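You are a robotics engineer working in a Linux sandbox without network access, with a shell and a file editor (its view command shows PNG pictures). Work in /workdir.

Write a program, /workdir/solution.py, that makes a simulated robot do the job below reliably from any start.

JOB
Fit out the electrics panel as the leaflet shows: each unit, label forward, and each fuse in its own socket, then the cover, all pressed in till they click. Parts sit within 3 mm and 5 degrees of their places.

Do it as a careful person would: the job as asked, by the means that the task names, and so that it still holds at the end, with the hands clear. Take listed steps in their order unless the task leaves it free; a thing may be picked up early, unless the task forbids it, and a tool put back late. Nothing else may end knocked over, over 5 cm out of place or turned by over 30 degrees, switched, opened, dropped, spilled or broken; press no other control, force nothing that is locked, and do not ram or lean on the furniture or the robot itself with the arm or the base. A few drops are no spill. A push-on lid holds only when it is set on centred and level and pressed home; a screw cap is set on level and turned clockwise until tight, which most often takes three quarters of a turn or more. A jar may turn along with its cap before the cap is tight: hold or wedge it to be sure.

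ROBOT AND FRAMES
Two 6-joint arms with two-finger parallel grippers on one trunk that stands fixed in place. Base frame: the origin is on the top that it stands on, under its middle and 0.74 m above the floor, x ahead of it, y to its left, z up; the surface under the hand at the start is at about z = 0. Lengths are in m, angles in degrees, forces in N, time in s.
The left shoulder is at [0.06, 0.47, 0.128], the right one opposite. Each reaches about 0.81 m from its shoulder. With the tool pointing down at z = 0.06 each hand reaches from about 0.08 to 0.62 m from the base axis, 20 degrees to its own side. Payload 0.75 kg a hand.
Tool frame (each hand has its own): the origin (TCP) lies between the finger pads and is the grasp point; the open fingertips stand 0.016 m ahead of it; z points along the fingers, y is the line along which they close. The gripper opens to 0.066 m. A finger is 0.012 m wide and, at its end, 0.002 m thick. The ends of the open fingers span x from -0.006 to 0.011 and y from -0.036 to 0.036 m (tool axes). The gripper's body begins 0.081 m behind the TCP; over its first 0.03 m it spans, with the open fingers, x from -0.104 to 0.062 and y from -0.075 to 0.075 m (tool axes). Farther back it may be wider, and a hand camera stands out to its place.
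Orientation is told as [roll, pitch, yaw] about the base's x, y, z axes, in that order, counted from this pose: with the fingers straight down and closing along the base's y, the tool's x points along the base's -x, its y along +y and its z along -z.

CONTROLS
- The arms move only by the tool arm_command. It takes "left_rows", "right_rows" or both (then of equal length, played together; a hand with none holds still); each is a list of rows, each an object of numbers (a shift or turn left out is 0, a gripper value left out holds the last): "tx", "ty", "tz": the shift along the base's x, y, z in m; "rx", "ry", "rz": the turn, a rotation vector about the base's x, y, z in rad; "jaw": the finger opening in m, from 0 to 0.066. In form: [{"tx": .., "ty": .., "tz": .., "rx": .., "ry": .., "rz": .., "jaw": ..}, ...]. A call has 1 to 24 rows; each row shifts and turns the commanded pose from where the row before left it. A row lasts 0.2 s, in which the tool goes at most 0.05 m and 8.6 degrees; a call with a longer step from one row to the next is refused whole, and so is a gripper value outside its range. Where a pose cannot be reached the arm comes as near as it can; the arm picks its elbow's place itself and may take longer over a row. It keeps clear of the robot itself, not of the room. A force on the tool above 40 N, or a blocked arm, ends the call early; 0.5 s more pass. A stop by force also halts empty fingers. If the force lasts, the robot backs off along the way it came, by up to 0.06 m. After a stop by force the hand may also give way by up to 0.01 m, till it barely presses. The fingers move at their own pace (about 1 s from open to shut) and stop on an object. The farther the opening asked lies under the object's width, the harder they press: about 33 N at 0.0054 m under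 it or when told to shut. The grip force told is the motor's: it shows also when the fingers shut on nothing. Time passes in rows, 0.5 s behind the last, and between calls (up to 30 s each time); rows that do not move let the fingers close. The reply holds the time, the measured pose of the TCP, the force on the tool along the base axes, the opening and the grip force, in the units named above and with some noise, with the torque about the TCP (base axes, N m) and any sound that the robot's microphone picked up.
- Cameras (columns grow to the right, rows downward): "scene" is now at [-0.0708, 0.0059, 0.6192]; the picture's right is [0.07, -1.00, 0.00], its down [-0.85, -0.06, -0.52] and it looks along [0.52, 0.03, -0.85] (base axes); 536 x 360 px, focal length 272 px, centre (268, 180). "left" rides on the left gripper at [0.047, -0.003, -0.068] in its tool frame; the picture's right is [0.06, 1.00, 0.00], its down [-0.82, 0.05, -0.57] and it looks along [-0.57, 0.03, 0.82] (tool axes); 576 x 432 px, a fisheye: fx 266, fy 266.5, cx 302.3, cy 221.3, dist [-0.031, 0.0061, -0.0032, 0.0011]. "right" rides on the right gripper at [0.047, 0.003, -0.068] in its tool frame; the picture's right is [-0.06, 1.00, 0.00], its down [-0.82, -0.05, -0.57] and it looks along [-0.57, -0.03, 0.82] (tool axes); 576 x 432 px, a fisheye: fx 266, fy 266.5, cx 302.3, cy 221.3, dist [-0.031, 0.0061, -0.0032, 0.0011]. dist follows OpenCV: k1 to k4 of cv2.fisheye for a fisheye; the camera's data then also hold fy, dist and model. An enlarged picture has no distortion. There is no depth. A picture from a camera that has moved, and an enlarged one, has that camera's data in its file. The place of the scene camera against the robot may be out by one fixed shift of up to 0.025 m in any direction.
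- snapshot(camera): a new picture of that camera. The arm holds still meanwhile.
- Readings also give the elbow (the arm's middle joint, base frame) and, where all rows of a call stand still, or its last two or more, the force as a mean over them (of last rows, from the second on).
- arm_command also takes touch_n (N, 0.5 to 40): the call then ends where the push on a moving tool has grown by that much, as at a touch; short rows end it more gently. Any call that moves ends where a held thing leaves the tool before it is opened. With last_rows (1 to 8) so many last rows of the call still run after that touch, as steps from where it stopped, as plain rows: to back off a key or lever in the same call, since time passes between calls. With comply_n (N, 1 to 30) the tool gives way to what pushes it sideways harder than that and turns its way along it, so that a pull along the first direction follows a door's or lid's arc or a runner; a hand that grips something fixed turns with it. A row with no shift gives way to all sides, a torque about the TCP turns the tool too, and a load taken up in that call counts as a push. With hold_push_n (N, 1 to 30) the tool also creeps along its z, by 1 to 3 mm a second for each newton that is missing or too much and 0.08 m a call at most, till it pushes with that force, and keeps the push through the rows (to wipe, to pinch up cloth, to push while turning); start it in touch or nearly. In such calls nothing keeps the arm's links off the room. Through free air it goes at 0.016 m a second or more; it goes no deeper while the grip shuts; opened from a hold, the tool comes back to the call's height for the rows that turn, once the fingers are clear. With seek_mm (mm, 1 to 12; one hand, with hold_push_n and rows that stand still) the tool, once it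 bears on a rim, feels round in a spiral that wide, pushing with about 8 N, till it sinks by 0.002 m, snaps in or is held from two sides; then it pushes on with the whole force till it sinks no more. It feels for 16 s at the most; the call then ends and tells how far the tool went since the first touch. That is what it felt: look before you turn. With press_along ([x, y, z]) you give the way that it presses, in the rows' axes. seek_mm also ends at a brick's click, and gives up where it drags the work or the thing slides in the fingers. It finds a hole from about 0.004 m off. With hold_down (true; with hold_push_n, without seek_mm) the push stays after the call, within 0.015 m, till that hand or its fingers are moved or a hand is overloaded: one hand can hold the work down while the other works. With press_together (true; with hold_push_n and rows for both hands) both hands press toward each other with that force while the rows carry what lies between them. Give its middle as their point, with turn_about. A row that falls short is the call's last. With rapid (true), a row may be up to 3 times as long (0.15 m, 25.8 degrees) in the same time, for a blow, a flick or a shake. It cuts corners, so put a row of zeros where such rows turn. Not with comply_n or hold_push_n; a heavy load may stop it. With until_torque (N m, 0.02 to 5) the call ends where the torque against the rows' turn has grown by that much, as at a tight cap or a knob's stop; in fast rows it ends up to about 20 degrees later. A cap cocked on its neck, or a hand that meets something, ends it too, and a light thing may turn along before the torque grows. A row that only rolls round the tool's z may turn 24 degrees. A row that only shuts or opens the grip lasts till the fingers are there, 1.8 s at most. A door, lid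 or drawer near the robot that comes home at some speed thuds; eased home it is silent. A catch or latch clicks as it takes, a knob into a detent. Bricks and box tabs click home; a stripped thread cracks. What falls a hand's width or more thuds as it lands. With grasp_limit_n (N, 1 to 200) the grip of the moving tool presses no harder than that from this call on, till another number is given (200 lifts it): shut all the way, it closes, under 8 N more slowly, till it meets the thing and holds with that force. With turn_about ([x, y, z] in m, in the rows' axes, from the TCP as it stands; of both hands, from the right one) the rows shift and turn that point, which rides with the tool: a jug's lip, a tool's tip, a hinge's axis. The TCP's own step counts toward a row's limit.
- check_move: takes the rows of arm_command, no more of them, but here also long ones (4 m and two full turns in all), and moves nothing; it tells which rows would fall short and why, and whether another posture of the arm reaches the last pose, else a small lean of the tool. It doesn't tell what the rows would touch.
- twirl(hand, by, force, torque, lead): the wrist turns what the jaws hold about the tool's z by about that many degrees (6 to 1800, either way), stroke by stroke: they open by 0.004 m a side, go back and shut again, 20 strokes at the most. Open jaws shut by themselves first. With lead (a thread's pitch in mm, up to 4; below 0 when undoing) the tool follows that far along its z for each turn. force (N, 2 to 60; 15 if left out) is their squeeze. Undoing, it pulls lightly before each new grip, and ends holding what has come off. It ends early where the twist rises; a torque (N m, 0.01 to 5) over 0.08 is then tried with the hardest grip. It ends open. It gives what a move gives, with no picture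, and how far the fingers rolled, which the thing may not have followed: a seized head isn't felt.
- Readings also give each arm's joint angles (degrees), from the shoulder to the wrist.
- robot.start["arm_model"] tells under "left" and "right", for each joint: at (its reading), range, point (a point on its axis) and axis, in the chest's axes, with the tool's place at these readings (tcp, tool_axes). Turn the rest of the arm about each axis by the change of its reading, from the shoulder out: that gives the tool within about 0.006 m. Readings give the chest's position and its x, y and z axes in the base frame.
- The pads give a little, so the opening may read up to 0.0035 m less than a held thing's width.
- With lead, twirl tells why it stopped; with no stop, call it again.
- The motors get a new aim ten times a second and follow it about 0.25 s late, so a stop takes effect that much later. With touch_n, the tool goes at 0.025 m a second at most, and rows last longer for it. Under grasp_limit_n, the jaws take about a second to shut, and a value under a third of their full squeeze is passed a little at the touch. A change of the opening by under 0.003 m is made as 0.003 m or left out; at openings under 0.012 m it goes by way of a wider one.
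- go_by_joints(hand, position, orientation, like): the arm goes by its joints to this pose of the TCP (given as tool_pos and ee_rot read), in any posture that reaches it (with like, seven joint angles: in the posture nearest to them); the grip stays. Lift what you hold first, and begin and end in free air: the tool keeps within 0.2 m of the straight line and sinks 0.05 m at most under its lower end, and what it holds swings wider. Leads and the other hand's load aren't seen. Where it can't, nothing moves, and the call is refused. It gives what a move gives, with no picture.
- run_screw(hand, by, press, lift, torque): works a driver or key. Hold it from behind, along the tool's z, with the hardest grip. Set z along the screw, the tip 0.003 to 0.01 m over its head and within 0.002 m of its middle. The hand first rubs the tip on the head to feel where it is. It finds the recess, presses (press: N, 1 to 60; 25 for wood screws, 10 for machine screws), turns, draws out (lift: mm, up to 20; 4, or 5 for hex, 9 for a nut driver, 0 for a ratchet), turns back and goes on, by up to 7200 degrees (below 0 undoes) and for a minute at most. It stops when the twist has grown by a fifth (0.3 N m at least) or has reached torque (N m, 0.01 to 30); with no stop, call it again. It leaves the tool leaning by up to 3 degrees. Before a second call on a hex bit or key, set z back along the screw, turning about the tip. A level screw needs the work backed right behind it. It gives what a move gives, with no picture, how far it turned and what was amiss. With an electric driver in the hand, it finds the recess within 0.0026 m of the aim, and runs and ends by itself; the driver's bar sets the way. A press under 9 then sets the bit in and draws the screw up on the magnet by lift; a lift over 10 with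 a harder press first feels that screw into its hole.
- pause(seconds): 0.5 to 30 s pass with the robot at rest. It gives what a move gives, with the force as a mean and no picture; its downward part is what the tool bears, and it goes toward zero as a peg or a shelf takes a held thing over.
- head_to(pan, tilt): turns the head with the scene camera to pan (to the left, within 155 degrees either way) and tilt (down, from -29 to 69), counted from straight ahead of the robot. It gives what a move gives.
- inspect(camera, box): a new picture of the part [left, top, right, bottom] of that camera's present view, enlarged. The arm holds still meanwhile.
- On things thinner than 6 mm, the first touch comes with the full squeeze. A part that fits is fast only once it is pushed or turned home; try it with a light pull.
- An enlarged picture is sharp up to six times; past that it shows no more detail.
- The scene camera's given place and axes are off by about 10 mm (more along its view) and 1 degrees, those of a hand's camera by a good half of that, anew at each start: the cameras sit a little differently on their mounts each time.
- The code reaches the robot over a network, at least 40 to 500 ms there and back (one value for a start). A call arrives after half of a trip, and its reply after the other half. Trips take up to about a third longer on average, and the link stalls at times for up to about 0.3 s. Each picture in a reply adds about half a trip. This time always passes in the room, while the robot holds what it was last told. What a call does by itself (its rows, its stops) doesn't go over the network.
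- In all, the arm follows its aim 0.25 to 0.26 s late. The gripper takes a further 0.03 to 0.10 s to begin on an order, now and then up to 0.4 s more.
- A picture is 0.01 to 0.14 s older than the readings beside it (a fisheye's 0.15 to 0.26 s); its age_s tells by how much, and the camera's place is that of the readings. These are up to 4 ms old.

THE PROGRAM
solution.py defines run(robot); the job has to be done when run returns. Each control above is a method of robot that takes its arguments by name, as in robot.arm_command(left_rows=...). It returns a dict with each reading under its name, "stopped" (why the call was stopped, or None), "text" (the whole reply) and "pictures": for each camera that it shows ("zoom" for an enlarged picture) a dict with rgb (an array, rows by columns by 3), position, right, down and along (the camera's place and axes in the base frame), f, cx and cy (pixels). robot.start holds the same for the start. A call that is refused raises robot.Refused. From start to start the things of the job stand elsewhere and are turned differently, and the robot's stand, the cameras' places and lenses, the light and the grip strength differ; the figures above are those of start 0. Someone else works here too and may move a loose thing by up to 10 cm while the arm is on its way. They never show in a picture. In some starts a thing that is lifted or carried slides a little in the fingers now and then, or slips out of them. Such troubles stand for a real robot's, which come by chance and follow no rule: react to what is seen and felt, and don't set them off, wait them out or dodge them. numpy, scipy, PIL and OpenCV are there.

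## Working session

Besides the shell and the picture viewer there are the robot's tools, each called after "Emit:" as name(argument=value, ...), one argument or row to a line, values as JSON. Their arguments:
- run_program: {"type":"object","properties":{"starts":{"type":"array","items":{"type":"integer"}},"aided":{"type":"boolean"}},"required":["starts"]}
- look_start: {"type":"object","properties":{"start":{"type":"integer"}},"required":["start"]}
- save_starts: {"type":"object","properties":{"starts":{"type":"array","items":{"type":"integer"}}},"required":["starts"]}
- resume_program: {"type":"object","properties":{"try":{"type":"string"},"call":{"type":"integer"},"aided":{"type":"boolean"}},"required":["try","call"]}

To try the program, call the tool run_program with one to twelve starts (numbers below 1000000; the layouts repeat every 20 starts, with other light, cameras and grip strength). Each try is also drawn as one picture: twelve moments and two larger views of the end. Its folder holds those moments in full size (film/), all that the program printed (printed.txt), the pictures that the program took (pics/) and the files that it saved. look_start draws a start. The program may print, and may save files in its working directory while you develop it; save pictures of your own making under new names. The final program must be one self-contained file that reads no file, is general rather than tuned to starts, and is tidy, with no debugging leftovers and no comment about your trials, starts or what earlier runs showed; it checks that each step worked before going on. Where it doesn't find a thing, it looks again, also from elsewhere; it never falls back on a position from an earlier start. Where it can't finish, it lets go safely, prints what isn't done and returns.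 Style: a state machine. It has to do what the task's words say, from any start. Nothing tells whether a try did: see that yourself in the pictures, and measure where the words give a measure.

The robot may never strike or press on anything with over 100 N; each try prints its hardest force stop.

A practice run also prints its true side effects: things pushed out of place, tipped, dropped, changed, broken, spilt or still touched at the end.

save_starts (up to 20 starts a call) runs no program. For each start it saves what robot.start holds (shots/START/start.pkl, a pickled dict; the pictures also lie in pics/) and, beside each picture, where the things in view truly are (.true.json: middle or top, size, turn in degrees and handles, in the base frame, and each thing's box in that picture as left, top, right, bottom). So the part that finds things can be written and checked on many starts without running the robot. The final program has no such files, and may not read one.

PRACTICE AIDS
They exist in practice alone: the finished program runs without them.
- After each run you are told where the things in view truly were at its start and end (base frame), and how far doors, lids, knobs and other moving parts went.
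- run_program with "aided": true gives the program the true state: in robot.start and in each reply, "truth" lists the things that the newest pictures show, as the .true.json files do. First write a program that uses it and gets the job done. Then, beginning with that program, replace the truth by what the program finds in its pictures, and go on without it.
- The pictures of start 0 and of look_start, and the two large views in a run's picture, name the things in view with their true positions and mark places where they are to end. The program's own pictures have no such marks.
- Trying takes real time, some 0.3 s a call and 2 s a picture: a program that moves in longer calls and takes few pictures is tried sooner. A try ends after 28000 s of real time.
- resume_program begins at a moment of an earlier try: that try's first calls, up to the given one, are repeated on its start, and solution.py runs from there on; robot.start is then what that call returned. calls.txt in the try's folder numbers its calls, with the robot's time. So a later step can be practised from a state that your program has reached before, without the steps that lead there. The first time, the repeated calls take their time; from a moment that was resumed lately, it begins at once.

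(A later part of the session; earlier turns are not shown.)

```bash
cd /workdir; sed -n 270,520p src/i_job.py
```

```text
        arm.relax()
        arm.set_jaw(0)
        note("grasp", arm.side, arm.opening / MM, width / MM, tw(inv(seen @ grip) @ arm.tool()))
        if not gripping(arm.opening, width):
            raise Trouble(f"the fingers missed the {self.part.name}")
        self.failed.pop()
        held = inv(arm.tool()) @ seen
        return shift(y=-apply(held, apply(grip, CONTACT))[1]) @ held

    def align(self, arm):
        """Brings the part to just over its socket. Gives its seat by the arm's readings, or None if the part has slid."""
        part, planned = self.part, arm.held
        self.travel(arm, arm.posture(part.seat @ shift(z=part.travel + HOVER) @ inv(arm.held)))
        for height in (0.01, 0.018, 0.01, None):
            self.measure_hold(arm)
            if not alike(part, arm.held, planned, 0.005, 6):
                return None
            seat = self.sight_seat(arm)
            note("align", tw(inv(seat) @ arm.tool() @ arm.held))
            distance, turned = gap(arm.tool() @ arm.held, seat @ shift(z=part.travel))
            if height is None or (distance < 0.023 and turned < 1.3):
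                return seat
            arm.follow(arm.line(seat @ shift(z=part.travel + height) @ inv(arm.held)), 0.6)

    # ---- states

    def set_up(self):
        rig = self.rig
        for arm in rig.arms:
            arm.follow([arm.rest])
        if not any(rig.find_station(tilt) for tilt in (50, 56, 44)):
            raise Trouble("the panel isn't in sight")
        self.room = FIXTURES + [(LEAFLET, find_leaflet(rig.scene))] + [(shape, rig.base) for shape in TRUNK]
        note("leaflet", tw(self.room[-4][1]))
        for arm in rig.arms:
            self.calibrate_arm(arm)
        self.room[-len(TRUNK):] = [(shape, rig.base) for shape in TRUNK]
        self.calibrated = True
        return State.CHOOSE

    def choose(self):
        if self.part and self.part not in self.fitted + self.put_off:
            self.put_off.append(self.part)
            self.todo.insert(max(len(self.todo) - 1, 0), self.part)
        if not self.todo or (self.todo[0].clear and any(part.stands and part not in self.fitted for part in PARTS)):
            return State.FINISH
        self.part, self.attempts, self.failed, self.in_socket = self.todo.pop(0), 0, [], False
        return State.FIND

    def find(self):
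        self.park(*self.rig.arms)
        self.survey([self.part] + self.todo)
        return State.PICK if self.part in self.places else State.SEARCH

    def search(self):
        """Looks over the whole station with the hands' cameras."""
        fits = []
        for arm in self.rig.arms:
            for target, yaw in (((-0.08, 0.1, 0), -60), ((0.09, 0.1, 0), -60), ((0.06, 0.3, 0), -30), ((-0.1, 0.3, 0), -60)):
                if all(fit.merit < SURE for fit in fits):
                    self.point_camera(arm, target, yaw, (0, 0), 0.27)
                    view = arm.enlarge(WIDE_BOX)
                    balance(view, self.known(view, self.part)[2:])
                    fits += self.try_hints(self.part, [view], 3, arm)
            self.park(arm)
        self.adopt(self.part, fits)
        if self.part not in self.places:
            self.attempts += ATTEMPTS // 3
            raise Trouble(f"the {self.part.name} isn't in sight")
        return State.PICK

    def pick(self):
        part = self.part
        for _ in range(3):
            self.plan()
            arm, grip, _ = self.holds[0]
            expected = self.places[part]
            self.park(self.rig.other(arm))
            self.travel(arm, arm.posture(expected @ grip @ shift(z=-STANDOFF - 0.015)), OPEN)
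            seen = self.look_for(arm, expected, True)
            if seen is None:
                self.refuted.append((part, apply(self.places.pop(part), part.middle)))
                raise Trouble(f"the {part.name} isn't where it seemed to be")
            self.places[part] = seen
            if alike(part, seen, expected, 0.008, 8):
                break
        arm.held = self.grasp(self.holds[0], seen, True)
        arm.part, self.key_known, self.attempts_in_hand, self.refuted = part, not part.keyed, 0, []
        del self.places[part]
        self.lift(arm)
        return State.INSPECT

    def inspect(self):
        arm = self.holder
        self.park(self.rig.other(arm))
        if self.attempts_in_hand:
            self.show(arm, 3 * (1 - air()[:, 2, 2]))
        self.measure_hold(arm, self.attempts_in_hand > 0)
        if not self.key_known:
            self.read_key(arm)
        self.plan()
        return State.INSERT if len(self.holds) == 1 else State.HAND_OVER

    def hand_over(self):
        part, (giver, grip, width), hold = self.part, *self.holds[:2]
        taker = hold.arm
        self.park(taker)
        meeting = pose_in_air(part, self.holds[:2], self.things())
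        if meeting is None:
            raise Trouble("the hands can't meet")
        self.travel(giver, giver.posture(meeting @ grip))
        self.measure_hold(giver)
        if not alike(part, giver.held, inv(grip), 0.003, 5):
            return State.INSPECT
        expected = giver.tool() @ giver.held
        self.travel(taker, taker.posture(expected @ hold.grip @ shift(z=-STANDOFF - 0.015)), OPEN)
        seen = self.look_for(taker, expected, False)
        if seen is None:
            self.failed.append(hold)
            raise Trouble(f"the {taker.side} camera doesn't find the {part.name}")
        taker.held = self.grasp(hold, seen, False)
        taker.part, taker.engaged, giver.part, giver.engaged = part, False, None, True
        self.holds = self.holds[1:]
        self.withdraw(giver, width + 0.02)
        self.park(giver)
        return State.INSPECT

    def insert(self):
        part, arm, width = self.part, self.holder, self.holds[0].width
        self.park(self.rig.other(arm))
        seat = self.align(arm)
        if seat is None:
            raise Trouble(f"the {part.name} has slid in the fingers")
        self.rig.clicked, self.presses, arm.engaged = False, 0, True
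        foot = arm.held[:3, 3]

        def height():
            return apply(arm.tool(), foot)[2] - seat[2, 3]

        if arm.creep(foot, apply(seat, EZ * (part.travel + 0.002))) > 0.007 and part.clear:
            arm.held = arm.held @ part.flip
            raise Trouble(f"the {part.name} is held up by the fuses: its closed side is down")
        if part.stands or arm.creep(foot, apply(seat, EZ * (part.travel - 0.004))) > 0.002:
            arm.seek()
        if not self.rig.clicked and height() < part.travel - 0.001:
            arm.push(foot)
        note("   in?", self.rig.clicked, tw(inv(seat) @ arm.tool() @ arm.held))
        note_scene(self.rig, part.seat[:3, 3])
        note_truth(part, arm.tool() @ arm.held)
        if not self.rig.clicked and height() > 0.6 * part.travel:
            raise Trouble(f"the {part.name} missed its socket")
        self.in_socket, self.places[part] = True, part.seat
        openings = [width + extra for extra in (0.02, 0.015, 0.011)
                    if clearance((fingers(width + extra), part.seat @ inv(arm.held)), self.things(part), 0.003) >= 0.003]
        self.withdraw(arm, max(openings + [just_free(width)]))
        return State.CHECK

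    def check(self):
        part = self.part
        self.park(*self.rig.arms)
        view = self.rig.scene_view(np.add(area(-0.06, 0.06, -0.11, 0.11), 0.04 * EZ))
        view.T = place_camera([view], self.known(view, None)[len(FIXTURES):], weights(3, 0.3), (8, 4, 2)).T
        known, prior = self.known(view, part), (part.seat, weights((0.5, 0.5, 8), 2))
        fit = max((fit_pose([view], part.shape, part.seat @ shift(z=z), known, prior, (6, 3, 2), 3.0, part.clear)
                   for z in np.arange(0, part.travel + 0.002, 0.003)), key=lambda fit: fit.score)
        note("check", part.name, fit.score, fit.count, tw(inv(part.seat) @ fit.T))
        note_truth(part, fit.T)
        note_view("check", view, [(part.shape, fit.T)], FIXTURES)
        distance, turned = gap(fit.T, part.seat)
        if (self.rig.clicked or self.presses) and fit.score > 0.2 and distance < 0.0025 and turned < 5:
            self.fitted.append(part)
            return State.CHOOSE
        if self.presses < 2 and turned < 10:
            return State.PRESS
        self.in_socket = False
        raise Trouble(f"the {part.name} doesn't sit right")

    def press(self):
        """Pushes a part that stands in its socket home with the shut fingertips."""
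        part, arm = self.part, self.rig.arms[int(self.part.seat[1, 3] < 0)]
        self.presses += 1
        top = EZ * part.shape.high[2]
        poses = np.array([hand_pose(apply(part.seat, top), yaw, (lean, 0)) @ shift(*-FINGERTIP)
                          for yaw in range(0, 360, 15) for lean in (0, 15 * arm.chain.sign)])
        costs = reach_costs(arm, [poses, shift(z=HOVER) @ poses], 15) + lean_costs(poses, 25, 50) + np.abs(arm.posture(poses) - arm.q).mean(1)
        T = poses[np.argmin([cost + crowding(arm, T, 0, self.things(part)) for T, cost in zip(poses, costs)])]
        self.travel(arm, arm.posture(shift(z=part.travel + 0.015) @ T), OPEN)
        goal = apply(self.sight_seat(arm), top)
        arm.set_jaw(0)
        self.rig.clicked, arm.engaged = False, True
        arm.creep(FINGERTIP, goal + EZ * 0.004)
        arm.push(FINGERTIP)
        note("   pressed to", (apply(arm.tool(), FINGERTIP) - goal) / MM)
        self.withdraw(arm, 0)
        return State.CHECK

    def put_down(self):
        """Lays the held part on a free spot of the board."""
        part, arm = self.part, self.holder
        obstacles, grip = self.things() + self.rig.other(arm).bodies(), inv(arm.held)
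        sides = [turn(EX, 90 * k) for k in range(4)] + [turn(EY, 90), turn(EY, -90)]
        poses = np.array([shift(x, y, (BOARD_TOP + 1.5) * MM - apply(side, part.shape.corners - part.middle)[:, 2].min())
                          @ turn(EZ, yaw) @ side @ shift(*-part.middle) for side in sides for yaw in range(0, 360, 30)
                          for x in np.arange(-0.09, 0.1, 0.03) for y in np.arange(-0.25, 0.26, 0.025) if abs(y) > 0.14])
        costs = reach_costs(arm, [poses @ grip, poses @ grip @ shift(z=-STANDOFF)], 15) + lean_costs(poses @ grip, 40, 85)
        for T in poses[np.argsort(costs)[:np.isfinite(costs).sum()]]:
            if clearance((part.shape, T), obstacles[2:], 0.015) >= 0.015 and np.isfinite(crowding(arm, T @ grip, OPEN, obstacles)):
                self.travel(arm, arm.posture(shift(z=0.04) @ T @ grip))
                arm.engaged = True
                arm.creep(apply(arm.held, part.middle), apply(T, part.middle), 0.002)
                arm.relax()
                self.places[part] = T
                break
        else:
            self.park(self.rig.other(arm))
            self.travel(arm, arm.posture(hand_pose((-0.05, -0.22 * arm.chain.sign, 0.09))))
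        self.withdraw(arm, wide_enough(self.holds[0].width))
        return State.RECOVER

    def recover(self):
        """Gets the hands clear, and takes up the work at the step that suits how things stand."""
        if self.holder and (self.holder.engaged and self.rig.clicked and gap(self.holder.cargo()[0][1], self.part.seat)[0] < 0.008):
            self.in_socket, self.places[self.part] = True, self.part.seat
        for arm in sorted(self.rig.arms, key=lambda arm: bool(arm.part)):
            if arm.part and (self.in_socket or not gripping(arm.opening, self.holds[0].width)):
                arm.part = None
            if arm.engaged:
                arm.relax()
                self.lift(arm) if arm.part else self.withdraw(arm, max(arm.opening + 0.01, 0.013))
        if not self.calibrated:
            return State.SET_UP if self.attempts < 3 else State.DONE
        if self.holder:
            return State.INSPECT if self.attempts < ATTEMPTS and self.attempts_in_hand < ATTEMPTS_IN_HAND else State.PUT_DOWN
        if self.attempts >= ATTEMPTS or self.part in self.fitted:
            return State.CHOOSE
        return State.CHECK if self.in_socket else State.FIND

    def finish(self):
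        self.park(*self.rig.arms)
        return State.DONE


def run(robot):
    Job(robot).run()
```

```bash
cd /workdir; cat src/f_robot.py
```

```text
# ---------------------------------------------------------------- the arms and cameras

OPEN = 0.066
# How far (degrees) a command has to lead each joint: for each N m of load, and to overcome its friction.
GIVE = np.array([0.3, 0.22, 0.11, 0.55, 0.4, 0.6])
FRICTION = np.array([0.17, 0.6, 0.2, 0.19, 0.27, 0.21])
FRICTION_BY_LOAD = np.array([0, 0.09, 0.09, 0.1, 0, 0])
MASSES = ((1, (0.02, 0, 0.2), 0.8), (2, (0, 0, 0.1), 0.32), (3, (0, 0, 0.05), 0.41), (4, (0, 0, 0.05), 0.12),
          (5, (-0.012, 0, 0), 0.6))
WIDE_BOX, FINGER_BOX = (122, 0, 482, 360), (152, 20, 452, 320)


class Trouble(Exception):
    """A step did not go as it should."""


class Arm:
    """One arm with its camera. Postures are joint angles as read; poses are true ones, in the world."""

    def __init__(self, rig, side):
        self.rig, self.side, self.chain = rig, side, Chain(side)
        self.lens = rig.robot.start["pictures"][side]
        self.told_mount = inv(read_pose(rig.robot.start, side)) @ View(self.lens).told
        self.mount, self.offsets = self.told_mount, np.zeros(6)
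        self.mount_prior = (self.told_mount, weights((3, 3, 7), 0.6))
        self.read(rig.robot.start)
        self.aim, self.aim_known, self.lead = self.chain.tool(self.q), False, 0
        self.part, self.held, self.engaged = None, None, False
        self.rest = self.chain.solve(hand_pose((0.2, -0.42 * self.chain.sign, 0.24), 20 * self.chain.sign))

    def read(self, reply):
        self.q = self.chain.solve(read_pose(reply, self.side))
        self.opening = reply[self.side + "_gripper_width"]
        self.force = np.array(reply[self.side + "_contact_force"])

    def tool(self, q=None):
        return self.rig.base @ self.chain.tool((self.q if q is None else q) + self.offsets)

    def posture(self, T):
        return self.chain.solve(inv(self.rig.base) @ T) - self.offsets

    def bodies(self, q=None, opening=None):
        """The fingers, the palm and the links."""
        q = self.q if q is None else q
        frames, T = self.chain.frames(q + self.offsets), self.tool(q)
        return ([(fingers(self.opening if opening is None else opening), T), (PALM, T)]
                + [(shape, self.rig.base @ frames[k]) for k, shape in LINKS.items()])

    def cargo(self, q=None):
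        return [(self.part.shape, self.tool(q) @ self.held)] if self.part else []

    def leads(self, q):
        """How far the motors' aims must lead a posture to bear the arm's weight, and to overcome friction."""
        frames, load = self.chain.frames(q), np.zeros(6)
        for link, centre, mass in MASSES:
            for j in range(link + 1):
                lever = apply(frames[link], centre) - frames[j][:3, 3]
                load[j] += 9.81 * mass * self.chain.signs[j] * (frames[j][:2, JOINT_AXES[j]] @ (-lever[1], lever[0]))
        return -DEG * GIVE * load, DEG * (FRICTION + FRICTION_BY_LOAD * np.abs(load))

    def command_for(self, q, heading):
        """The pose to command so that the soft joints, moving in these directions, come to this posture."""
        weight, friction = self.leads(q)
        return self.chain.tool(q + weight + heading * friction)

    def send(self, aims, jaw=None, **options):
        """Commands these poses one after the other."""
        rows = []
        for aim in aims:
            step = np.r_[aim[:3, 3] - self.aim[:3, 3], rotvec(aim[:3, :3] @ self.aim[:3, :3].T)]
            count = int(max(np.linalg.norm(step[:3]) / 0.048, np.linalg.norm(step[3:]) / 0.145)) + 1
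            rows += [dict(zip(("tx", "ty", "tz", "rx", "ry", "rz"), (step / count).tolist())) for _ in range(count)]
            self.aim = aim
        if jaw is not None:
            rows[0]["jaw"] = float(np.clip(jaw, 0, OPEN))
        for k in range(0, len(rows), 24):
            stopped = self.rig.call("arm_command", **{self.side + "_rows": rows[k:k + 24]}, **options)["stopped"]
            if stopped:
                self.forget_aim()
                raise Trouble(f"the {self.side} arm was stopped: {stopped}")

    def follow(self, postures, pace=1.0, jaw=None):
        """Goes through postures, straight in joint space, and leaves the motors slack at the last."""
        aims, start = [], self.q
        for goal in postures:
            probe = self.chain.tool(np.linspace(start, goal, 7))
            speed = np.max([gap(a, b) for a, b in zip(probe, probe[1:])], 0) * 6 / (0.036, 7.5)
            heading = np.clip((goal - start) / (0.08 * DEG), -1, 1)
            aims += [self.command_for(q, heading) for q in np.linspace(start, goal, int(speed.max() / pace) + 2)[1:]]
            start = goal
        self.send(aims + [aims[-1]] * 3 + [self.command_for(start, 0)], jaw)
        miss = (self.q - start) * (0.4 if self.aim_known else 1.0)
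        self.aim, self.aim_known, self.lead = self.command_for(start + miss, 0), True, 0

    def line(self, T, stride=0.03):
        """Postures on the straight way to a pose."""
        start = self.tool()
        distance, turned = gap(start, T)
        way = untwist(inv(start) @ T)
        return [self.posture(start @ twist(way * k)) for k in np.linspace(0, 1, int(max(distance / stride, turned / 10)) + 2)[1:]]

    def creep(self, point, goal, within=0.0011, stride=0.007):
        """Brings a point of the tool straight to a goal, unless it is held back. Gives what is left of the way."""
        start = apply(self.tool(), point)
        count, way = int(np.linalg.norm(goal - start) / stride) + 1, unit(goal - start)
        change = self.posture(shift(*(goal - start) / count) @ self.tool()) - self.q
        lead = 0.8 * np.sign(change) * (np.abs(change) > 0.04 * DEG)
        first, self.lead = self.chain.solve(self.aim) + (lead - self.lead) * self.leads(self.q)[1], lead
        self.send([self.chain.tool(first + k * change) for k in (0.5, 1)])
        for k in range(1, count + 7):
            miss = start + (goal - start) * min(k / count, 1) - apply(self.tool(), point)
            strain = (self.aim - self.command_for(self.q, lead))[:3, 3]
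            note("   creep", k - count, miss / MM, strain / MM)
            miss -= way * min(miss @ way, 0) * (k >= count)
            if (k >= count and np.abs(miss).max() < within) or np.linalg.norm(strain) > 0.01:
                break
            self.send([shift(*((goal - start) / count * (k < count) + 0.75 * miss) @ self.rig.base[:3, :3]) @ self.aim])
        return np.linalg.norm(goal - apply(self.tool(), point) if k < count else miss)

    def push(self, point):
        """Pushes a point of the tool straight down, harder and harder, till something clicks."""
        self.relax()
        start, level, down = self.tool(), self.q, -self.rig.base[2, :3]
        for _ in range(14):
            note("   push", (self.tool() - start)[:3, 3] / MM, self.force, gap(self.tool(), start)[1])
            if self.rig.clicked or self.force[2] > 31:
                break
            lever = self.chain.tool(self.q)[:3, :3] @ point
            harder = 3.2 * DEG * GIVE * (np.r_[down, np.cross(lever, down)] @ self.chain.jacobian(self.q))
            deeper = self.posture(shift(z=(self.tool() - start)[2, 3]) @ start)
            self.send([self.chain.tool(self.chain.solve(self.aim) + deeper - level + harder)])
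            level = deeper
        self.relax()

    def seek(self):
        """Feels round for a hole below what the hand holds, and presses it in."""
        rows = self.side + "_rows"
        reply = self.rig.call("arm_command", **{rows: [{}] * 2}, hold_push_n=22, seek_mm=4, press_along=[0, 0, -1])
        note("   sought", self.force, [l[:200] for l in reply["text"].split("\n") if "went" in l])
        if not reply["stopped"]:
            # A stop at a touch takes off the push that a fruitless search leaves behind.
            self.rig.call("arm_command", **{rows: [{"tz": -0.002}] * 8}, touch_n=2)
            note("   touched", self.force)
        self.forget_aim()

    def forget_aim(self):
        self.aim, self.aim_known, self.lead = self.command_for(self.q, 0), False, 0

    def relax(self):
        """Gently takes all push off the motors."""
        way = untwist(inv(self.aim) @ self.command_for(self.q, 0))
        self.send([self.aim @ twist(way * k) for k in (0.3, 0.6, 0.85, 1)])
        self.lead = 0

    def set_jaw(self, opening):
        """Opens or shuts the fingers and waits till they are there."""
        self.send([self.aim] * 3, opening)
        for _ in range(4):
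            before = self.opening
            if abs(before - opening) < 0.001:
                break
            self.send([self.aim])
            if abs(self.opening - before) < 0.0003:
                break

    def enlarge(self, box_px):
        view = View(self.rig.call("inspect", camera=self.side, box=[float(b) for b in box_px])["pictures"]["zoom"])
        view.T, view.arm, view.q = self.tool() @ self.mount, self, self.q
        return view

    def look_at(self, point, radius):
        """An enlarged picture of what lies within a radius round a point."""
        c = apply(inv(self.tool() @ self.mount), point)
        off_axis = np.arctan2(np.hypot(*c[:2]), c[2])
        bent = off_axis * (1 + np.polyval(np.r_[self.lens["dist"][::-1], 0], off_axis ** 2))
        centre = np.array([self.lens["cx"], self.lens["cy"]]) + self.lens["f"] * bent * unit(c[:2])
        size = np.array(self.lens["rgb"].shape[1::-1])
        half = np.clip(self.lens["f"] * np.arctan(radius / np.linalg.norm(c)), 48, 180)
        centre = np.clip(centre, half, size - half)
        return self.enlarge(np.r_[centre - half, centre + half])


class Rig:
    """The robot, with what has been learnt of where its arms and cameras truly are."""

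    def __init__(self, robot):
        self.robot, self.base, self.clicked = robot, np.eye(4), False
        self.arms = [Arm(self, "left"), Arm(self, "right")]
        self.sightings, self.base_prior, self.scene, self.scene_pose = [], None, None, None

    def call(self, name, **arguments):
        reply = getattr(self.robot, name)(**arguments)
        note_reply(name, arguments, reply)
        if "left_tool_pos" in reply:
            for sound in re.findall(r"\b(snap|click|pop)", " ".join(re.findall(r"heard:.*", reply["text"]))):
                self.clicked = sound != "pop"
            for arm in self.arms:
                arm.read(reply)
        return reply

    def other(self, arm):
        return self.arms[1 - self.arms.index(arm)]

    def bodies(self):
        return [body for arm in self.arms for body in arm.bodies()]

    def scene_view(self, points):
        """An enlarged picture from the scene camera that holds these points."""
        self.scene.T = self.scene_pose
        pixels = self.scene.project(np.asarray(points)) + 0.5
        half = np.clip(((pixels.max(0) - pixels.min(0)) / self.scene.size).max(), 1 / 6, 1) * self.scene.size / 2
        centre = np.clip((pixels.max(0) + pixels.min(0)) / 2, half, self.scene.size - half)
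        view = View(self.call("inspect", camera="scene", box=np.r_[centre - half, centre + half].tolist())["pictures"]["zoom"])
        view.T = self.scene_pose
        return view

    def find_station(self, tilt):
        """Places the scene camera, and with it the base, against the station. True if that is sure."""
        self.call("head_to", pan=0, tilt=tilt)
        height, width = self.robot.start["pictures"]["scene"]["rgb"].shape[:2]
        view = self.scene = View(self.call("inspect", camera="scene", box=[0, 0, width, height])["pictures"]["zoom"])
        candidates, fits = [], []
        for x, yaw in itertools.product((0.22, 0.28, 0.34, 0.4), range(-15, 16, 3)):
            view.T = inv(shift(x) @ turn(EZ, yaw)) @ view.told
            outline = Outline(view, STATION, HERE, (), 3)
            candidates += [(score, inv(swing(view, outline.pixels.mean(0), offset)) @ view.T)
                           for score, offset in best_shifts(slide(view, outline, 40, 2), 2, 1)]
        for _, view.T in sorted(candidates, key=lambda c: -c[0])[:6]:
            fits.append(place_camera([view], (), weights(30, 5), (8, 5, 3, 2)))
        self.scene_pose = max(fits, key=lambda fit: fit.score).T
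        fit = place_camera([self.scene_view(area(-0.15, 0.15, -0.31, 0.31))], (), weights(20, 3), (8, 4, 2))
        self.scene_pose = view.T = fit.T
        B = fit.T @ inv(view.told)
        middle = on_table(view.told[:3, 3], inv(B)[:3, 3])
        self.base = self.base_prior = spin(2, np.arctan2(B[1, 0] - B[0, 1], B[0, 0] + B[1, 1])) @ shift(*-middle)
        note("station", fit.score, tw(inv(self.base)))
        return fit.score > 0.55

    def measure_mount(self, arm):
        """Finds how a hand's camera sits on its mount from the look of the fingers at two openings."""
        backdrop = [(Shape([box(-2000, 2000, -2000, 2000, 300, 310, GREY, 0)]), HERE)]
        shots = []
        for opening in (0.03, OPEN):
            arm.set_jaw(opening)
            view = arm.enlarge(FINGER_BOX)
            view.T = arm.told_mount
            shots.append((view, fingers(arm.opening)))
        A = adjoint(inv(arm.told_mount))
        vague = A.T @ weights((4, 4, 9), 0.6) @ A
        candidates = []
        for depth in np.arange(-18, 19, 6) * MM:
            start = shift(*depth * view.T[:3, 2])
            outline = Outline(view, shots[1][1], start, backdrop, 4)
            for _, offset in best_shifts(slide(view, outline, 44, 2), 2, 3):
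                rays = view.rays([outline.pixels.mean(0), outline.pixels.mean(0) + offset])
                wide = fit_pose([view], shots[1][1], shift(*(rays[1] - rays[0]) * 0.085) @ start, backdrop, (HERE, vague), (14, 8, 4, 2))
                narrow = fit_pose([shots[0][0]], shots[0][1], wide.T, backdrop, (wide.T, vague + wide.info), (4, 2))
                candidates.append((wide.score + narrow.score, narrow.T, vague + wide.info + narrow.info))
        score, T, info = max(candidates, key=lambda c: c[0])
        note("fingers", arm.side, score, tw(T))
        arm.mount = inv(T) @ arm.told_mount
        A = adjoint(arm.mount)
        arm.mount_prior = (arm.mount, A.T @ np.linalg.inv(np.linalg.inv(info) + np.linalg.inv(weights(0.15, 0.08))) @ A)

    def sight(self, view, others):
        """Places a hand's view against the station and, if that is sure, calibrates the arms anew with it."""
        fit = locate(view, others)
        note("sight", view.arm.side, fit.score, fit.count, tw(inv(view.T) @ fit.T))
        if fit.score < 0.52 or fit.count < 100:
            return False
        info = np.linalg.inv(np.linalg.inv(fit.info + weights(100, 50)) + np.linalg.inv(weights(0.3, 0.08)))
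        self.sightings.append((view.arm, view.q, fit.T, np.linalg.cholesky(info).T))
        self.calibrate()
        return True

    def calibrate(self):
        """Finds the joint offsets, camera mounts and place of the base that agree best with all sightings."""
        scale = np.array([MM] * 3 + [DEG] * 3)

        def adopt(x):
            self.base = self.base_prior @ twist(x[24:] * scale)
            for arm, y in zip(self.arms, x[:24].reshape(2, 12)):
                arm.offsets, arm.mount = y[:6] * DEG, arm.mount_prior[0] @ twist(y[6:] * scale)

        def errors(x):
            adopt(x)
            rows = [root @ untwist(inv(T) @ arm.tool(q) @ arm.mount) for arm, q, T, root in self.sightings]
            rows = [row / (1 + row @ row / 30) ** 0.25 for row in rows]
            for arm, y in zip(self.arms, x[:24].reshape(2, 12)):
                rows += [y[:6] / (1, 1, 1, 3, 3, 3), np.linalg.cholesky(arm.mount_prior[1]).T @ (y[6:] * scale)]
            return np.concatenate(rows + [x[24:] / (20, 20, 0.5, 0.05, 0.05, 1.5)])

        start = np.concatenate([np.r_[arm.offsets / DEG, untwist(inv(arm.mount_prior[0]) @ arm.mount) / scale] for arm in self.arms]
                               + [untwist(inv(self.base_prior) @ self.base) / scale])
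        adopt(least_squares(errors, start, ftol=1e-4, max_nfev=12).x)
```

```bash
cd /workdir; cat src/d_vision.py | sed -n 1,330p
```

```text
# ---------------------------------------------------------------- fitting models to pictures

VIVID = 0.6


class View:
    """An enlarged picture. T is the camera's pose in the world, told is what the robot read for it."""

    def __init__(self, picture):
        self.rgb = picture["rgb"].astype(np.float32)
        self.f, self.centre = float(picture["f"]), np.array([picture["cx"], picture["cy"]]) - 0.5
        self.size = np.array(self.rgb.shape[1::-1])
        u, _, vt = np.linalg.svd(np.array([picture["right"], picture["down"], picture["along"]]).T)
        self.told = pose(u @ vt, picture["position"])
        self.T = self.told.copy()
        self.smooth = cv2.GaussianBlur(self.rgb, (0, 0), 0.7)
        self.maps, self.cast, self.arm = {}, np.zeros(3), None

    def project(self, points):
        c = apply(inv(self.T), points)
        return self.centre + self.f * c[..., :2] / np.maximum(c[..., 2:], 1e-4)

    def rays(self, pixels):
        flat = (np.asarray(pixels, float) - self.centre) / self.f
        return unit(np.concatenate([flat, np.ones(flat.shape[:-1] + (1,))], -1)) @ self.T[:3, :3].T

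    def holds(self, pixels, margin=0):
        return ((pixels >= margin) & (pixels <= self.size - 1 - margin)).all(-1)

    def sample(self, pixels):
        pixels = pixels.astype(np.float32)
        return cv2.remap(self.smooth, pixels[..., 0], pixels[..., 1], cv2.INTER_LINEAR, borderMode=cv2.BORDER_REPLICATE)

    def direction_maps(self, step):
        """For eight directions, how well an edge of that normal shows near each pixel of the picture shrunk by step."""
        if step not in self.maps:
            gx, gy = (cv2.Sobel(self.smooth, cv2.CV_32F, *d) / 8 for d in ((1, 0), (0, 1)))
            xx, yy, xy = (gx * gx).mean(2), (gy * gy).mean(2), (gx * gy).mean(2)
            size = np.hypot(xx - yy, 2 * xy) + 1e-6
            strength = size / (size + 9.0)
            maps = []
            for a in np.arange(8) * np.pi / 4:
                m = strength * np.maximum((np.cos(a) * (xx - yy) + np.sin(a) * 2 * xy) / size, 0) ** 2
                m = cv2.dilate(m.astype(np.float32), np.ones((step + 1, step + 1), np.uint8), anchor=(step // 2, step // 2))
                m = cv2.GaussianBlur(m[::step, ::step], (0, 0), 0.6)
                maps.append(m - 0.7 * cv2.GaussianBlur(m, (0, 0), 4))
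            self.maps[step] = np.array(maps)
        return self.maps[step]


def tones(rgb):
    """Colours as two logarithmic ratios and a logarithmic brightness."""
    r, g, b = np.moveaxis(np.log(np.asarray(rgb, np.float32) + 6), -1, 0)
    return np.stack([r - g, b - g, (r + g + b) / 3], -1)


def lit(colour, normal):
    """The look of a face under light from above."""
    return colour * (0.62 + 0.38 * normal[:, 2:])


class Outline:
    """Points on those edges of a body that a view should show, with the colours expected on both sides."""

    def __init__(self, view, shape, T, others, spacing, see_through=False):
        eye = view.T[:3, 3]
        e = shape.edges
        towards = apply(inv(T), eye) - (e[:, :3] + e[:, 3:6]) / 2
        front_a, front_b = (towards * e[:, 6:9]).sum(1) > 0, (towards * e[:, 9:12]).sum(1) > 0
        bend = (e[:, 6:9] * e[:, 9:12]).sum(1)
        crease = bend < 0.85
        chosen = np.flatnonzero((front_a != front_b) | (front_a & crease) | (see_through & crease))
        a, b = e[chosen, :3], e[chosen, 3:6]
        length = np.linalg.norm(view.project(apply(T, a)) - view.project(apply(T, b)), axis=1)
        dither = (np.arange(len(a)) * 0.618) % 1
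        count = np.minimum(length / spacing + dither, 1500 / spacing).astype(int)
        row = np.repeat(np.arange(len(a)), count)
        part = (np.arange(len(row)) - np.repeat(np.cumsum(count) - count, count) + 0.5) / count[row]
        local = a[row] + part[:, None] * (b - a)[row]
        points = apply(T, local)
        pixels = view.project(points)
        keep = view.holds(pixels, 3) & ((points - eye) @ view.T[:3, 2] > 0.02)
        row, local, points, pixels = row[keep], local[keep], points[keep], pixels[keep]
        tangent = unit(view.project(apply(T, local + 1e-4 * unit(b - a)[row])) - pixels)
        normal = tangent[:, ::-1] * (1, -1)
        n = len(row)
        rays = view.rays(np.vstack([pixels - 0.25 * normal, pixels + 0.25 * normal]))
        depth, which, colour, facing = trace(([] if see_through else [(shape, T)]) + list(others), eye, rays)
        distance = np.linalg.norm(points - eye, axis=1)
        depth += 0.0004 + np.minimum(0.6 * np.tile(distance, 2) / view.f / (np.abs((facing * rays).sum(1)) + 1e-6), 0.004)
        keep = np.minimum(depth[:n], depth[n:]) > distance
        look = lit(colour, facing)
        if see_through:
            look[:] = 0
        else:
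            keep &= (np.abs(colour[:n] - colour[n:]).max(1) > 1) | ((facing[:n] * facing[n:]).sum(1) < 0.85)
        self.local, self.pixels, self.normal = local[keep], pixels[keep], normal[keep]
        self.edge = chosen[row[keep]]
        self.trust = (e[:, 12] * np.where(front_a & front_b & (bend > 0.6), 0.3, 1))[self.edge]
        self.sides = np.stack([look[:n], look[n:]], 1)[keep]
        self.known = ((which[:n] >= 0) & (which[n:] >= 0))[keep]
        self.view = view

    def measure(self, reach, width=1.5):
        """Looks along each normal for the four likeliest edges: their offsets (px) and how well they fit."""
        steps = np.arange(-reach - 2, reach + 3)
        line = self.pixels[:, None] + steps[:, None] * self.normal[:, None]
        tangent = self.normal[:, None, ::-1] * (1, -1)
        profile = sum(self.view.sample(line + k * tangent) for k in (-width, 0, width)) / 3
        slope = profile[:, 2:] - profile[:, :-2]
        expected = self.sides[:, 1] - self.sides[:, 0]
        contrast = np.linalg.norm(expected, axis=1)
        size = np.linalg.norm(slope, axis=2) + 1e-6
        agree = (slope * unit(expected)[:, None]).sum(2) / size
        sure = (np.clip((contrast - 25) / 50, 0, 1) * self.known)[:, None]
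        level = (4.0 + 0.09 * contrast * self.known)[:, None]
        left, mid, right = size[:, :-2], size[:, 1:-1], size[:, 2:]
        fits = mid ** 2 / (mid ** 2 + level ** 2) * (1 - sure + sure * np.clip(0.3 + agree[:, 1:-1], 0, 1))
        fits *= (mid >= left) & (mid > right)
        hues = tones(self.sides)[..., :2]
        for side, shown in enumerate((profile[:, :-4], profile[:, 4:])):
            vivid = np.flatnonzero((hues[:, side] ** 2).sum(1) > VIVID)
            hue = hues[vivid, side, None]
            fits[vivid] *= np.clip(2 * (tones(shown[vivid])[..., :2] * hue).sum(2) / (hue ** 2).sum(2), 0.1, 1)
        offset = steps[2:-2] + 0.5 * (left - right) / np.minimum(left - 2 * mid + right, -1e-6)
        best = np.argsort(-fits * np.exp(-0.5 * (steps[2:-2] / reach) ** 2), axis=1)[:, :4]
        self.fits = np.take_along_axis(fits, best, 1)
        self.offsets = np.where(self.fits > 0, np.take_along_axis(offset, best, 1), 0)

    def residuals(self, T, blur):
        """Distance to the edge that each point most likely belongs to, and the weight of that match."""
        moved = ((self.view.project(apply(T, self.local)) - self.pixels) * self.normal).sum(1)
        error = self.offsets - moved[:, None]
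        likely = self.fits * np.exp(-0.5 * (error / blur) ** 2)
        total = likely.sum(1)
        return (likely * error).sum(1) / (total + 1e-9), self.trust * total / (total + 0.2), likely.max(1)

    def jacobian(self, T):
        """Motion (px) of each point along its normal for small motions of the body in its own frame."""
        M = inv(self.view.T) @ T
        c = apply(M, self.local)
        g = np.c_[self.normal, -(self.normal * c[:, :2]).sum(1) / c[:, 2]] * (self.view.f / c[:, 2:]) @ M[:3, :3]
        return np.c_[g, np.cross(self.local, g)]


class Fit:
    """A fitted pose, the share of its edges that were found and the information that they gave."""

    def __init__(self, T, score=0.0, count=0, info=None):
        self.T, self.score, self.count = T, score, count
        self.info = np.zeros((6, 6)) if info is None else info


def fit_pose(views, shape, T, others=(), prior=None, reaches=(8, 3), spacing=4.0, see_through=False):
    """Moves a body till its edges lie on those in the views. prior is (pose, information in the body's frame)."""
    centre, stiffness = prior or (T, weights(20, 20))
    result = Fit(T)
    for reach in reaches:
        outlines = [Outline(v, shape, T, others, spacing, see_through) for v in views]
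        outlines = [o for o in outlines if len(o.pixels) >= 6]
        if not outlines:
            return Fit(T)
        for o in outlines:
            o.measure(reach, 4.0 if see_through else 1.5)
        for blur in np.geomspace(max(reach / 2, 1.0), max(reach / 6, 0.9), 6):
            info, pull, found = np.zeros((6, 6)), np.zeros(6), []
            for o in outlines:
                error, weight, match = o.residuals(T, blur)
                weight = weight / (blur ** 2 * max(1.0, weight.sum() / 60))
                J = o.jacobian(T)
                info += J.T @ (J * weight[:, None])
                pull += J.T @ (error * weight)
                found.append((match @ o.trust, o.trust.sum()))
            T = T @ twist(np.linalg.solve(info + stiffness, pull + stiffness @ untwist(inv(T) @ centre)))
        matched, count = np.sum(found, 0)
        result = Fit(T, matched / count, count, info)
    return result


def slide(view, outline, reach, step):
    """Slides an outline over the picture. Gives the map of how well it matches, with no shift at its middle."""
    maps = view.direction_maps(step)
    r = int(np.ceil(reach / step))
    maps = np.pad(maps, ((0, 0), (r + 1, r + 1), (r + 1, r + 1)))
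    windows = np.lib.stride_tricks.sliding_window_view(maps, (2 * r + 1, 2 * r + 1), (1, 2))
    direction = np.round(np.arctan2(outline.normal[:, 1], outline.normal[:, 0]) / (np.pi / 8)).astype(int) % 8
    u, v = (np.round(outline.pixels / step).astype(int) + 1).T
    return np.tensordot(outline.trust / outline.trust.sum(), windows[direction, v, u], 1)


def best_shifts(scores, step, count):
    """The highest peaks of a map made by slide, as (score, shift in px)."""
    scores = scores.astype(np.float32)
    v, u = np.nonzero(scores >= cv2.dilate(scores, np.ones((5, 5), np.uint8)))
    order = np.argsort(-scores[v, u])[:count]
    return [(scores[v[k], u[k]], (np.array([u[k], v[k]]) - len(scores) // 2) * step) for k in order]


def swing(view, pixel, offset):
    """The turn of the world about the camera that takes what shows at a pixel to pixel + offset."""
    a, b = view.rays([pixel, pixel + offset])
    R, eye = rot(np.cross(a, b)), view.T[:3, 3]
    return pose(R, eye - R @ eye)



def place_camera(views, others, known, reaches):
    """Fits the pose that these views share to the station. known is the information on it, in the camera's frame."""
    T = views[0].T
    A = adjoint(inv(T))
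    fit = fit_pose(views, STATION, HERE, others, (HERE, A.T @ known @ A), reaches, 5.0)
    A = adjoint(T)
    return Fit(inv(fit.T) @ T, fit.score, fit.count, A.T @ fit.info @ A)


def locate(view, others):
    """Like place_camera, for a view whose pose may be out by centimetres and several degrees."""
    guess, candidates, fits = view.T, [], []
    for roll, move in itertools.product((-6, -2, 2, 6), [(0, 0, 0), *itertools.product((-0.016, 0.016), repeat=3)]):
        view.T = guess @ shift(*move) @ turn(EZ, roll)
        outline = Outline(view, STATION, HERE, others, 6)
        if len(outline.pixels) > 20:
            candidates += [(score, inv(swing(view, outline.pixels.mean(0), offset)) @ view.T)
                           for score, offset in best_shifts(slide(view, outline, 84, 4), 4, 2)]
    for _, view.T in sorted(candidates, key=lambda c: -c[0])[:12]:
        fits.append(place_camera([view], others, weights(20, 8), (20, 14, 9, 5, 3)))
        if fits[-1].score > 0.62:
            break
    view.T = guess
    return max(fits, key=lambda fit: fit.score, default=Fit(guess))


# ---------------------------------------------------------------- finding loose parts

PATCH, CELL, SPAN, SLACK, NORMALS = 250, 5, 16, 8, 12


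def balance(view, others):
    """Sets how a view's tones differ from the models', judged by the board and the table that it shows."""
    pixels = np.mgrid[0.03:1:0.047, 0.03:1:0.047].reshape(2, -1).T * view.size
    _, which, colour, normal = trace([TABLE, BOARD] + list(others), view.T[:3, 3], view.rays(pixels))
    ground = ((which == 0) | (which == 1)) & (normal[:, 2] > 0.9)
    if ground.sum() > 30:
        view.cast = np.median(tones(view.sample(pixels[None, ground])[0]) - tones(colour[ground]), 0)


def likeness(seen, colour):
    """How likely these tones are on a surface of that colour."""
    want = tones(colour)
    error = (seen - want).astype(np.float32)
    spread = 0.09 + 0.13 * np.hypot(*want[:2])
    along = error[..., :2] @ unit(want[:2]).astype(np.float32)
    hue = (error[..., :2] ** 2).sum(-1) - 0.6 * along ** 2 * (spread > 0.12)
    shade = (error[..., 2] + 0.15) / np.where(error[..., 2] > -0.15, 0.35, 0.45)
    return np.exp(-0.5 * (hue / spread ** 2 + shade ** 2))


def pixel_grid(view, step=1):
    return np.mgrid[:view.size[1]:step, :view.size[0]:step][::-1].transpose(1, 2, 0)


def body_map(view, bodies):
    """Which of the bodies each pixel should show (-1 for none), and in what colour."""
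    rays = view.rays(pixel_grid(view, 3) + 1)
    maps = trace(bodies, view.T[:3, 3], rays.reshape(-1, 3))[1:3]
    return [m.reshape(rays.shape[:2] + m.shape[1:]).repeat(3, 0).repeat(3, 1)[:view.size[1], :view.size[0]] for m in maps]


def colour_maps(part, view, known):
    """The chances that each pixel shows the part's body, and its plug or label. known starts with the fixtures."""
    which, colour = body_map(view, known)
    if part.clear:
        # Seen through the clear cover, wood and table are a little less red.
        red = tones(cv2.GaussianBlur(view.rgb, (0, 0), 2))[..., 0]
        tint = np.full(red.shape, 0.2, np.float32)
        for ground, drop in ((0, 0.022), (1, 0.07)):
            where = cv2.erode((which == ground).astype(np.uint8), np.ones((9, 9), np.uint8)) > 0
            if where.any():
                tint[where] = np.clip((np.percentile(red[where], 60) - red[where]) / drop - 0.2, 0, 1)
        return tint, tint * 0
    seen = tones(view.smooth) - view.cast
    body, ivory = likeness(seen, part.colour), likeness(seen, IVORY)
    total = body + ivory + likeness(seen, WOOD) + likeness(seen, GREY) + 0.3 * likeness(seen, BROWN) + 0.03
    body *= 1 - cv2.dilate((np.abs(colour - part.colour).max(2) < 25).astype(np.uint8) * (which > 1), np.ones((5, 5), np.uint8))
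    return (body / total).astype(np.float32), (ivory / total).astype(np.float32)


def facing(view, point, scale):
    """A square part of a view, redrawn as by a camera that looks straight at a point, at a scale in m a pixel."""
    eye = view.T[:3, 3]
    along = unit(point - eye)
    right = unit(np.cross(view.T[:3, 1], along))
    f, middle = np.linalg.norm(point - eye) / scale, PATCH / 2
    patch = View(dict(rgb=np.zeros((PATCH, PATCH, 3)), f=f, cx=middle, cy=middle, position=eye, right=right,
                      down=np.cross(along, right), along=along))
    pixels = view.project(eye + patch.rays(pixel_grid(patch))).astype(np.float32)
    blurred = cv2.GaussianBlur(view.rgb, (0, 0), max(0.45 * view.f / f, 0.3))
    patch.rgb = cv2.remap(blurred, pixels[..., 0], pixels[..., 1], cv2.INTER_LINEAR, borderMode=cv2.BORDER_REPLICATE)
    patch.smooth, patch.cast = cv2.GaussianBlur(patch.rgb, (0, 0), 0.6), view.cast
    return patch


def normal_bins(normals):
    return np.round(np.arctan2(normals[..., 1], normals[..., 0]) / np.pi * NORMALS).astype(int) % NORMALS


def edge_maps(view, level, length):
    """For each of a fan of normals, how surely a straight edge shows at each pixel."""
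    v, u = np.mgrid[-2 * length:2 * length + 1, -2 * length:2 * length + 1]
    sizes = []
    for a in np.arange(NORMALS) * np.pi / NORMALS:
        across, along = u * np.cos(a) + v * np.sin(a), v * np.cos(a) - u * np.sin(a)
        sharp, soft = (across * np.exp(-0.5 * ((across / width) ** 2 + (along / length) ** 2)) for width in (0.9, 2.5))
        kernel = sharp / (sharp * across).sum() - soft / (soft * across).sum()
        sizes.append((cv2.filter2D(view.rgb, -1, kernel) ** 2).mean(2))
    sizes = np.array(sizes)
    around = np.array([cv2.dilate(sizes.max(0), np.ones((5, 5), np.uint8))])
    return sizes / (sizes + level ** 2) * (sizes / (around + 1e-6)) ** 2


def blank_known(maps, view, bodies):
    """Wipes the edges of known bodies from edge maps."""
    known = np.zeros(maps.shape, np.uint8)
    for k, body in enumerate(bodies):
        outline = Outline(view, *body, bodies[:k] + bodies[k + 1:], 2)
        u, v = np.round(outline.pixels).astype(int).T
        for spread in (-1, 0, 1):
            known[(normal_bins(outline.normal) + spread) % NORMALS, v, u] = 1
    return maps * (1 - np.array([cv2.dilate(m, np.ones((7, 7), np.uint8)) for m in known]))
```

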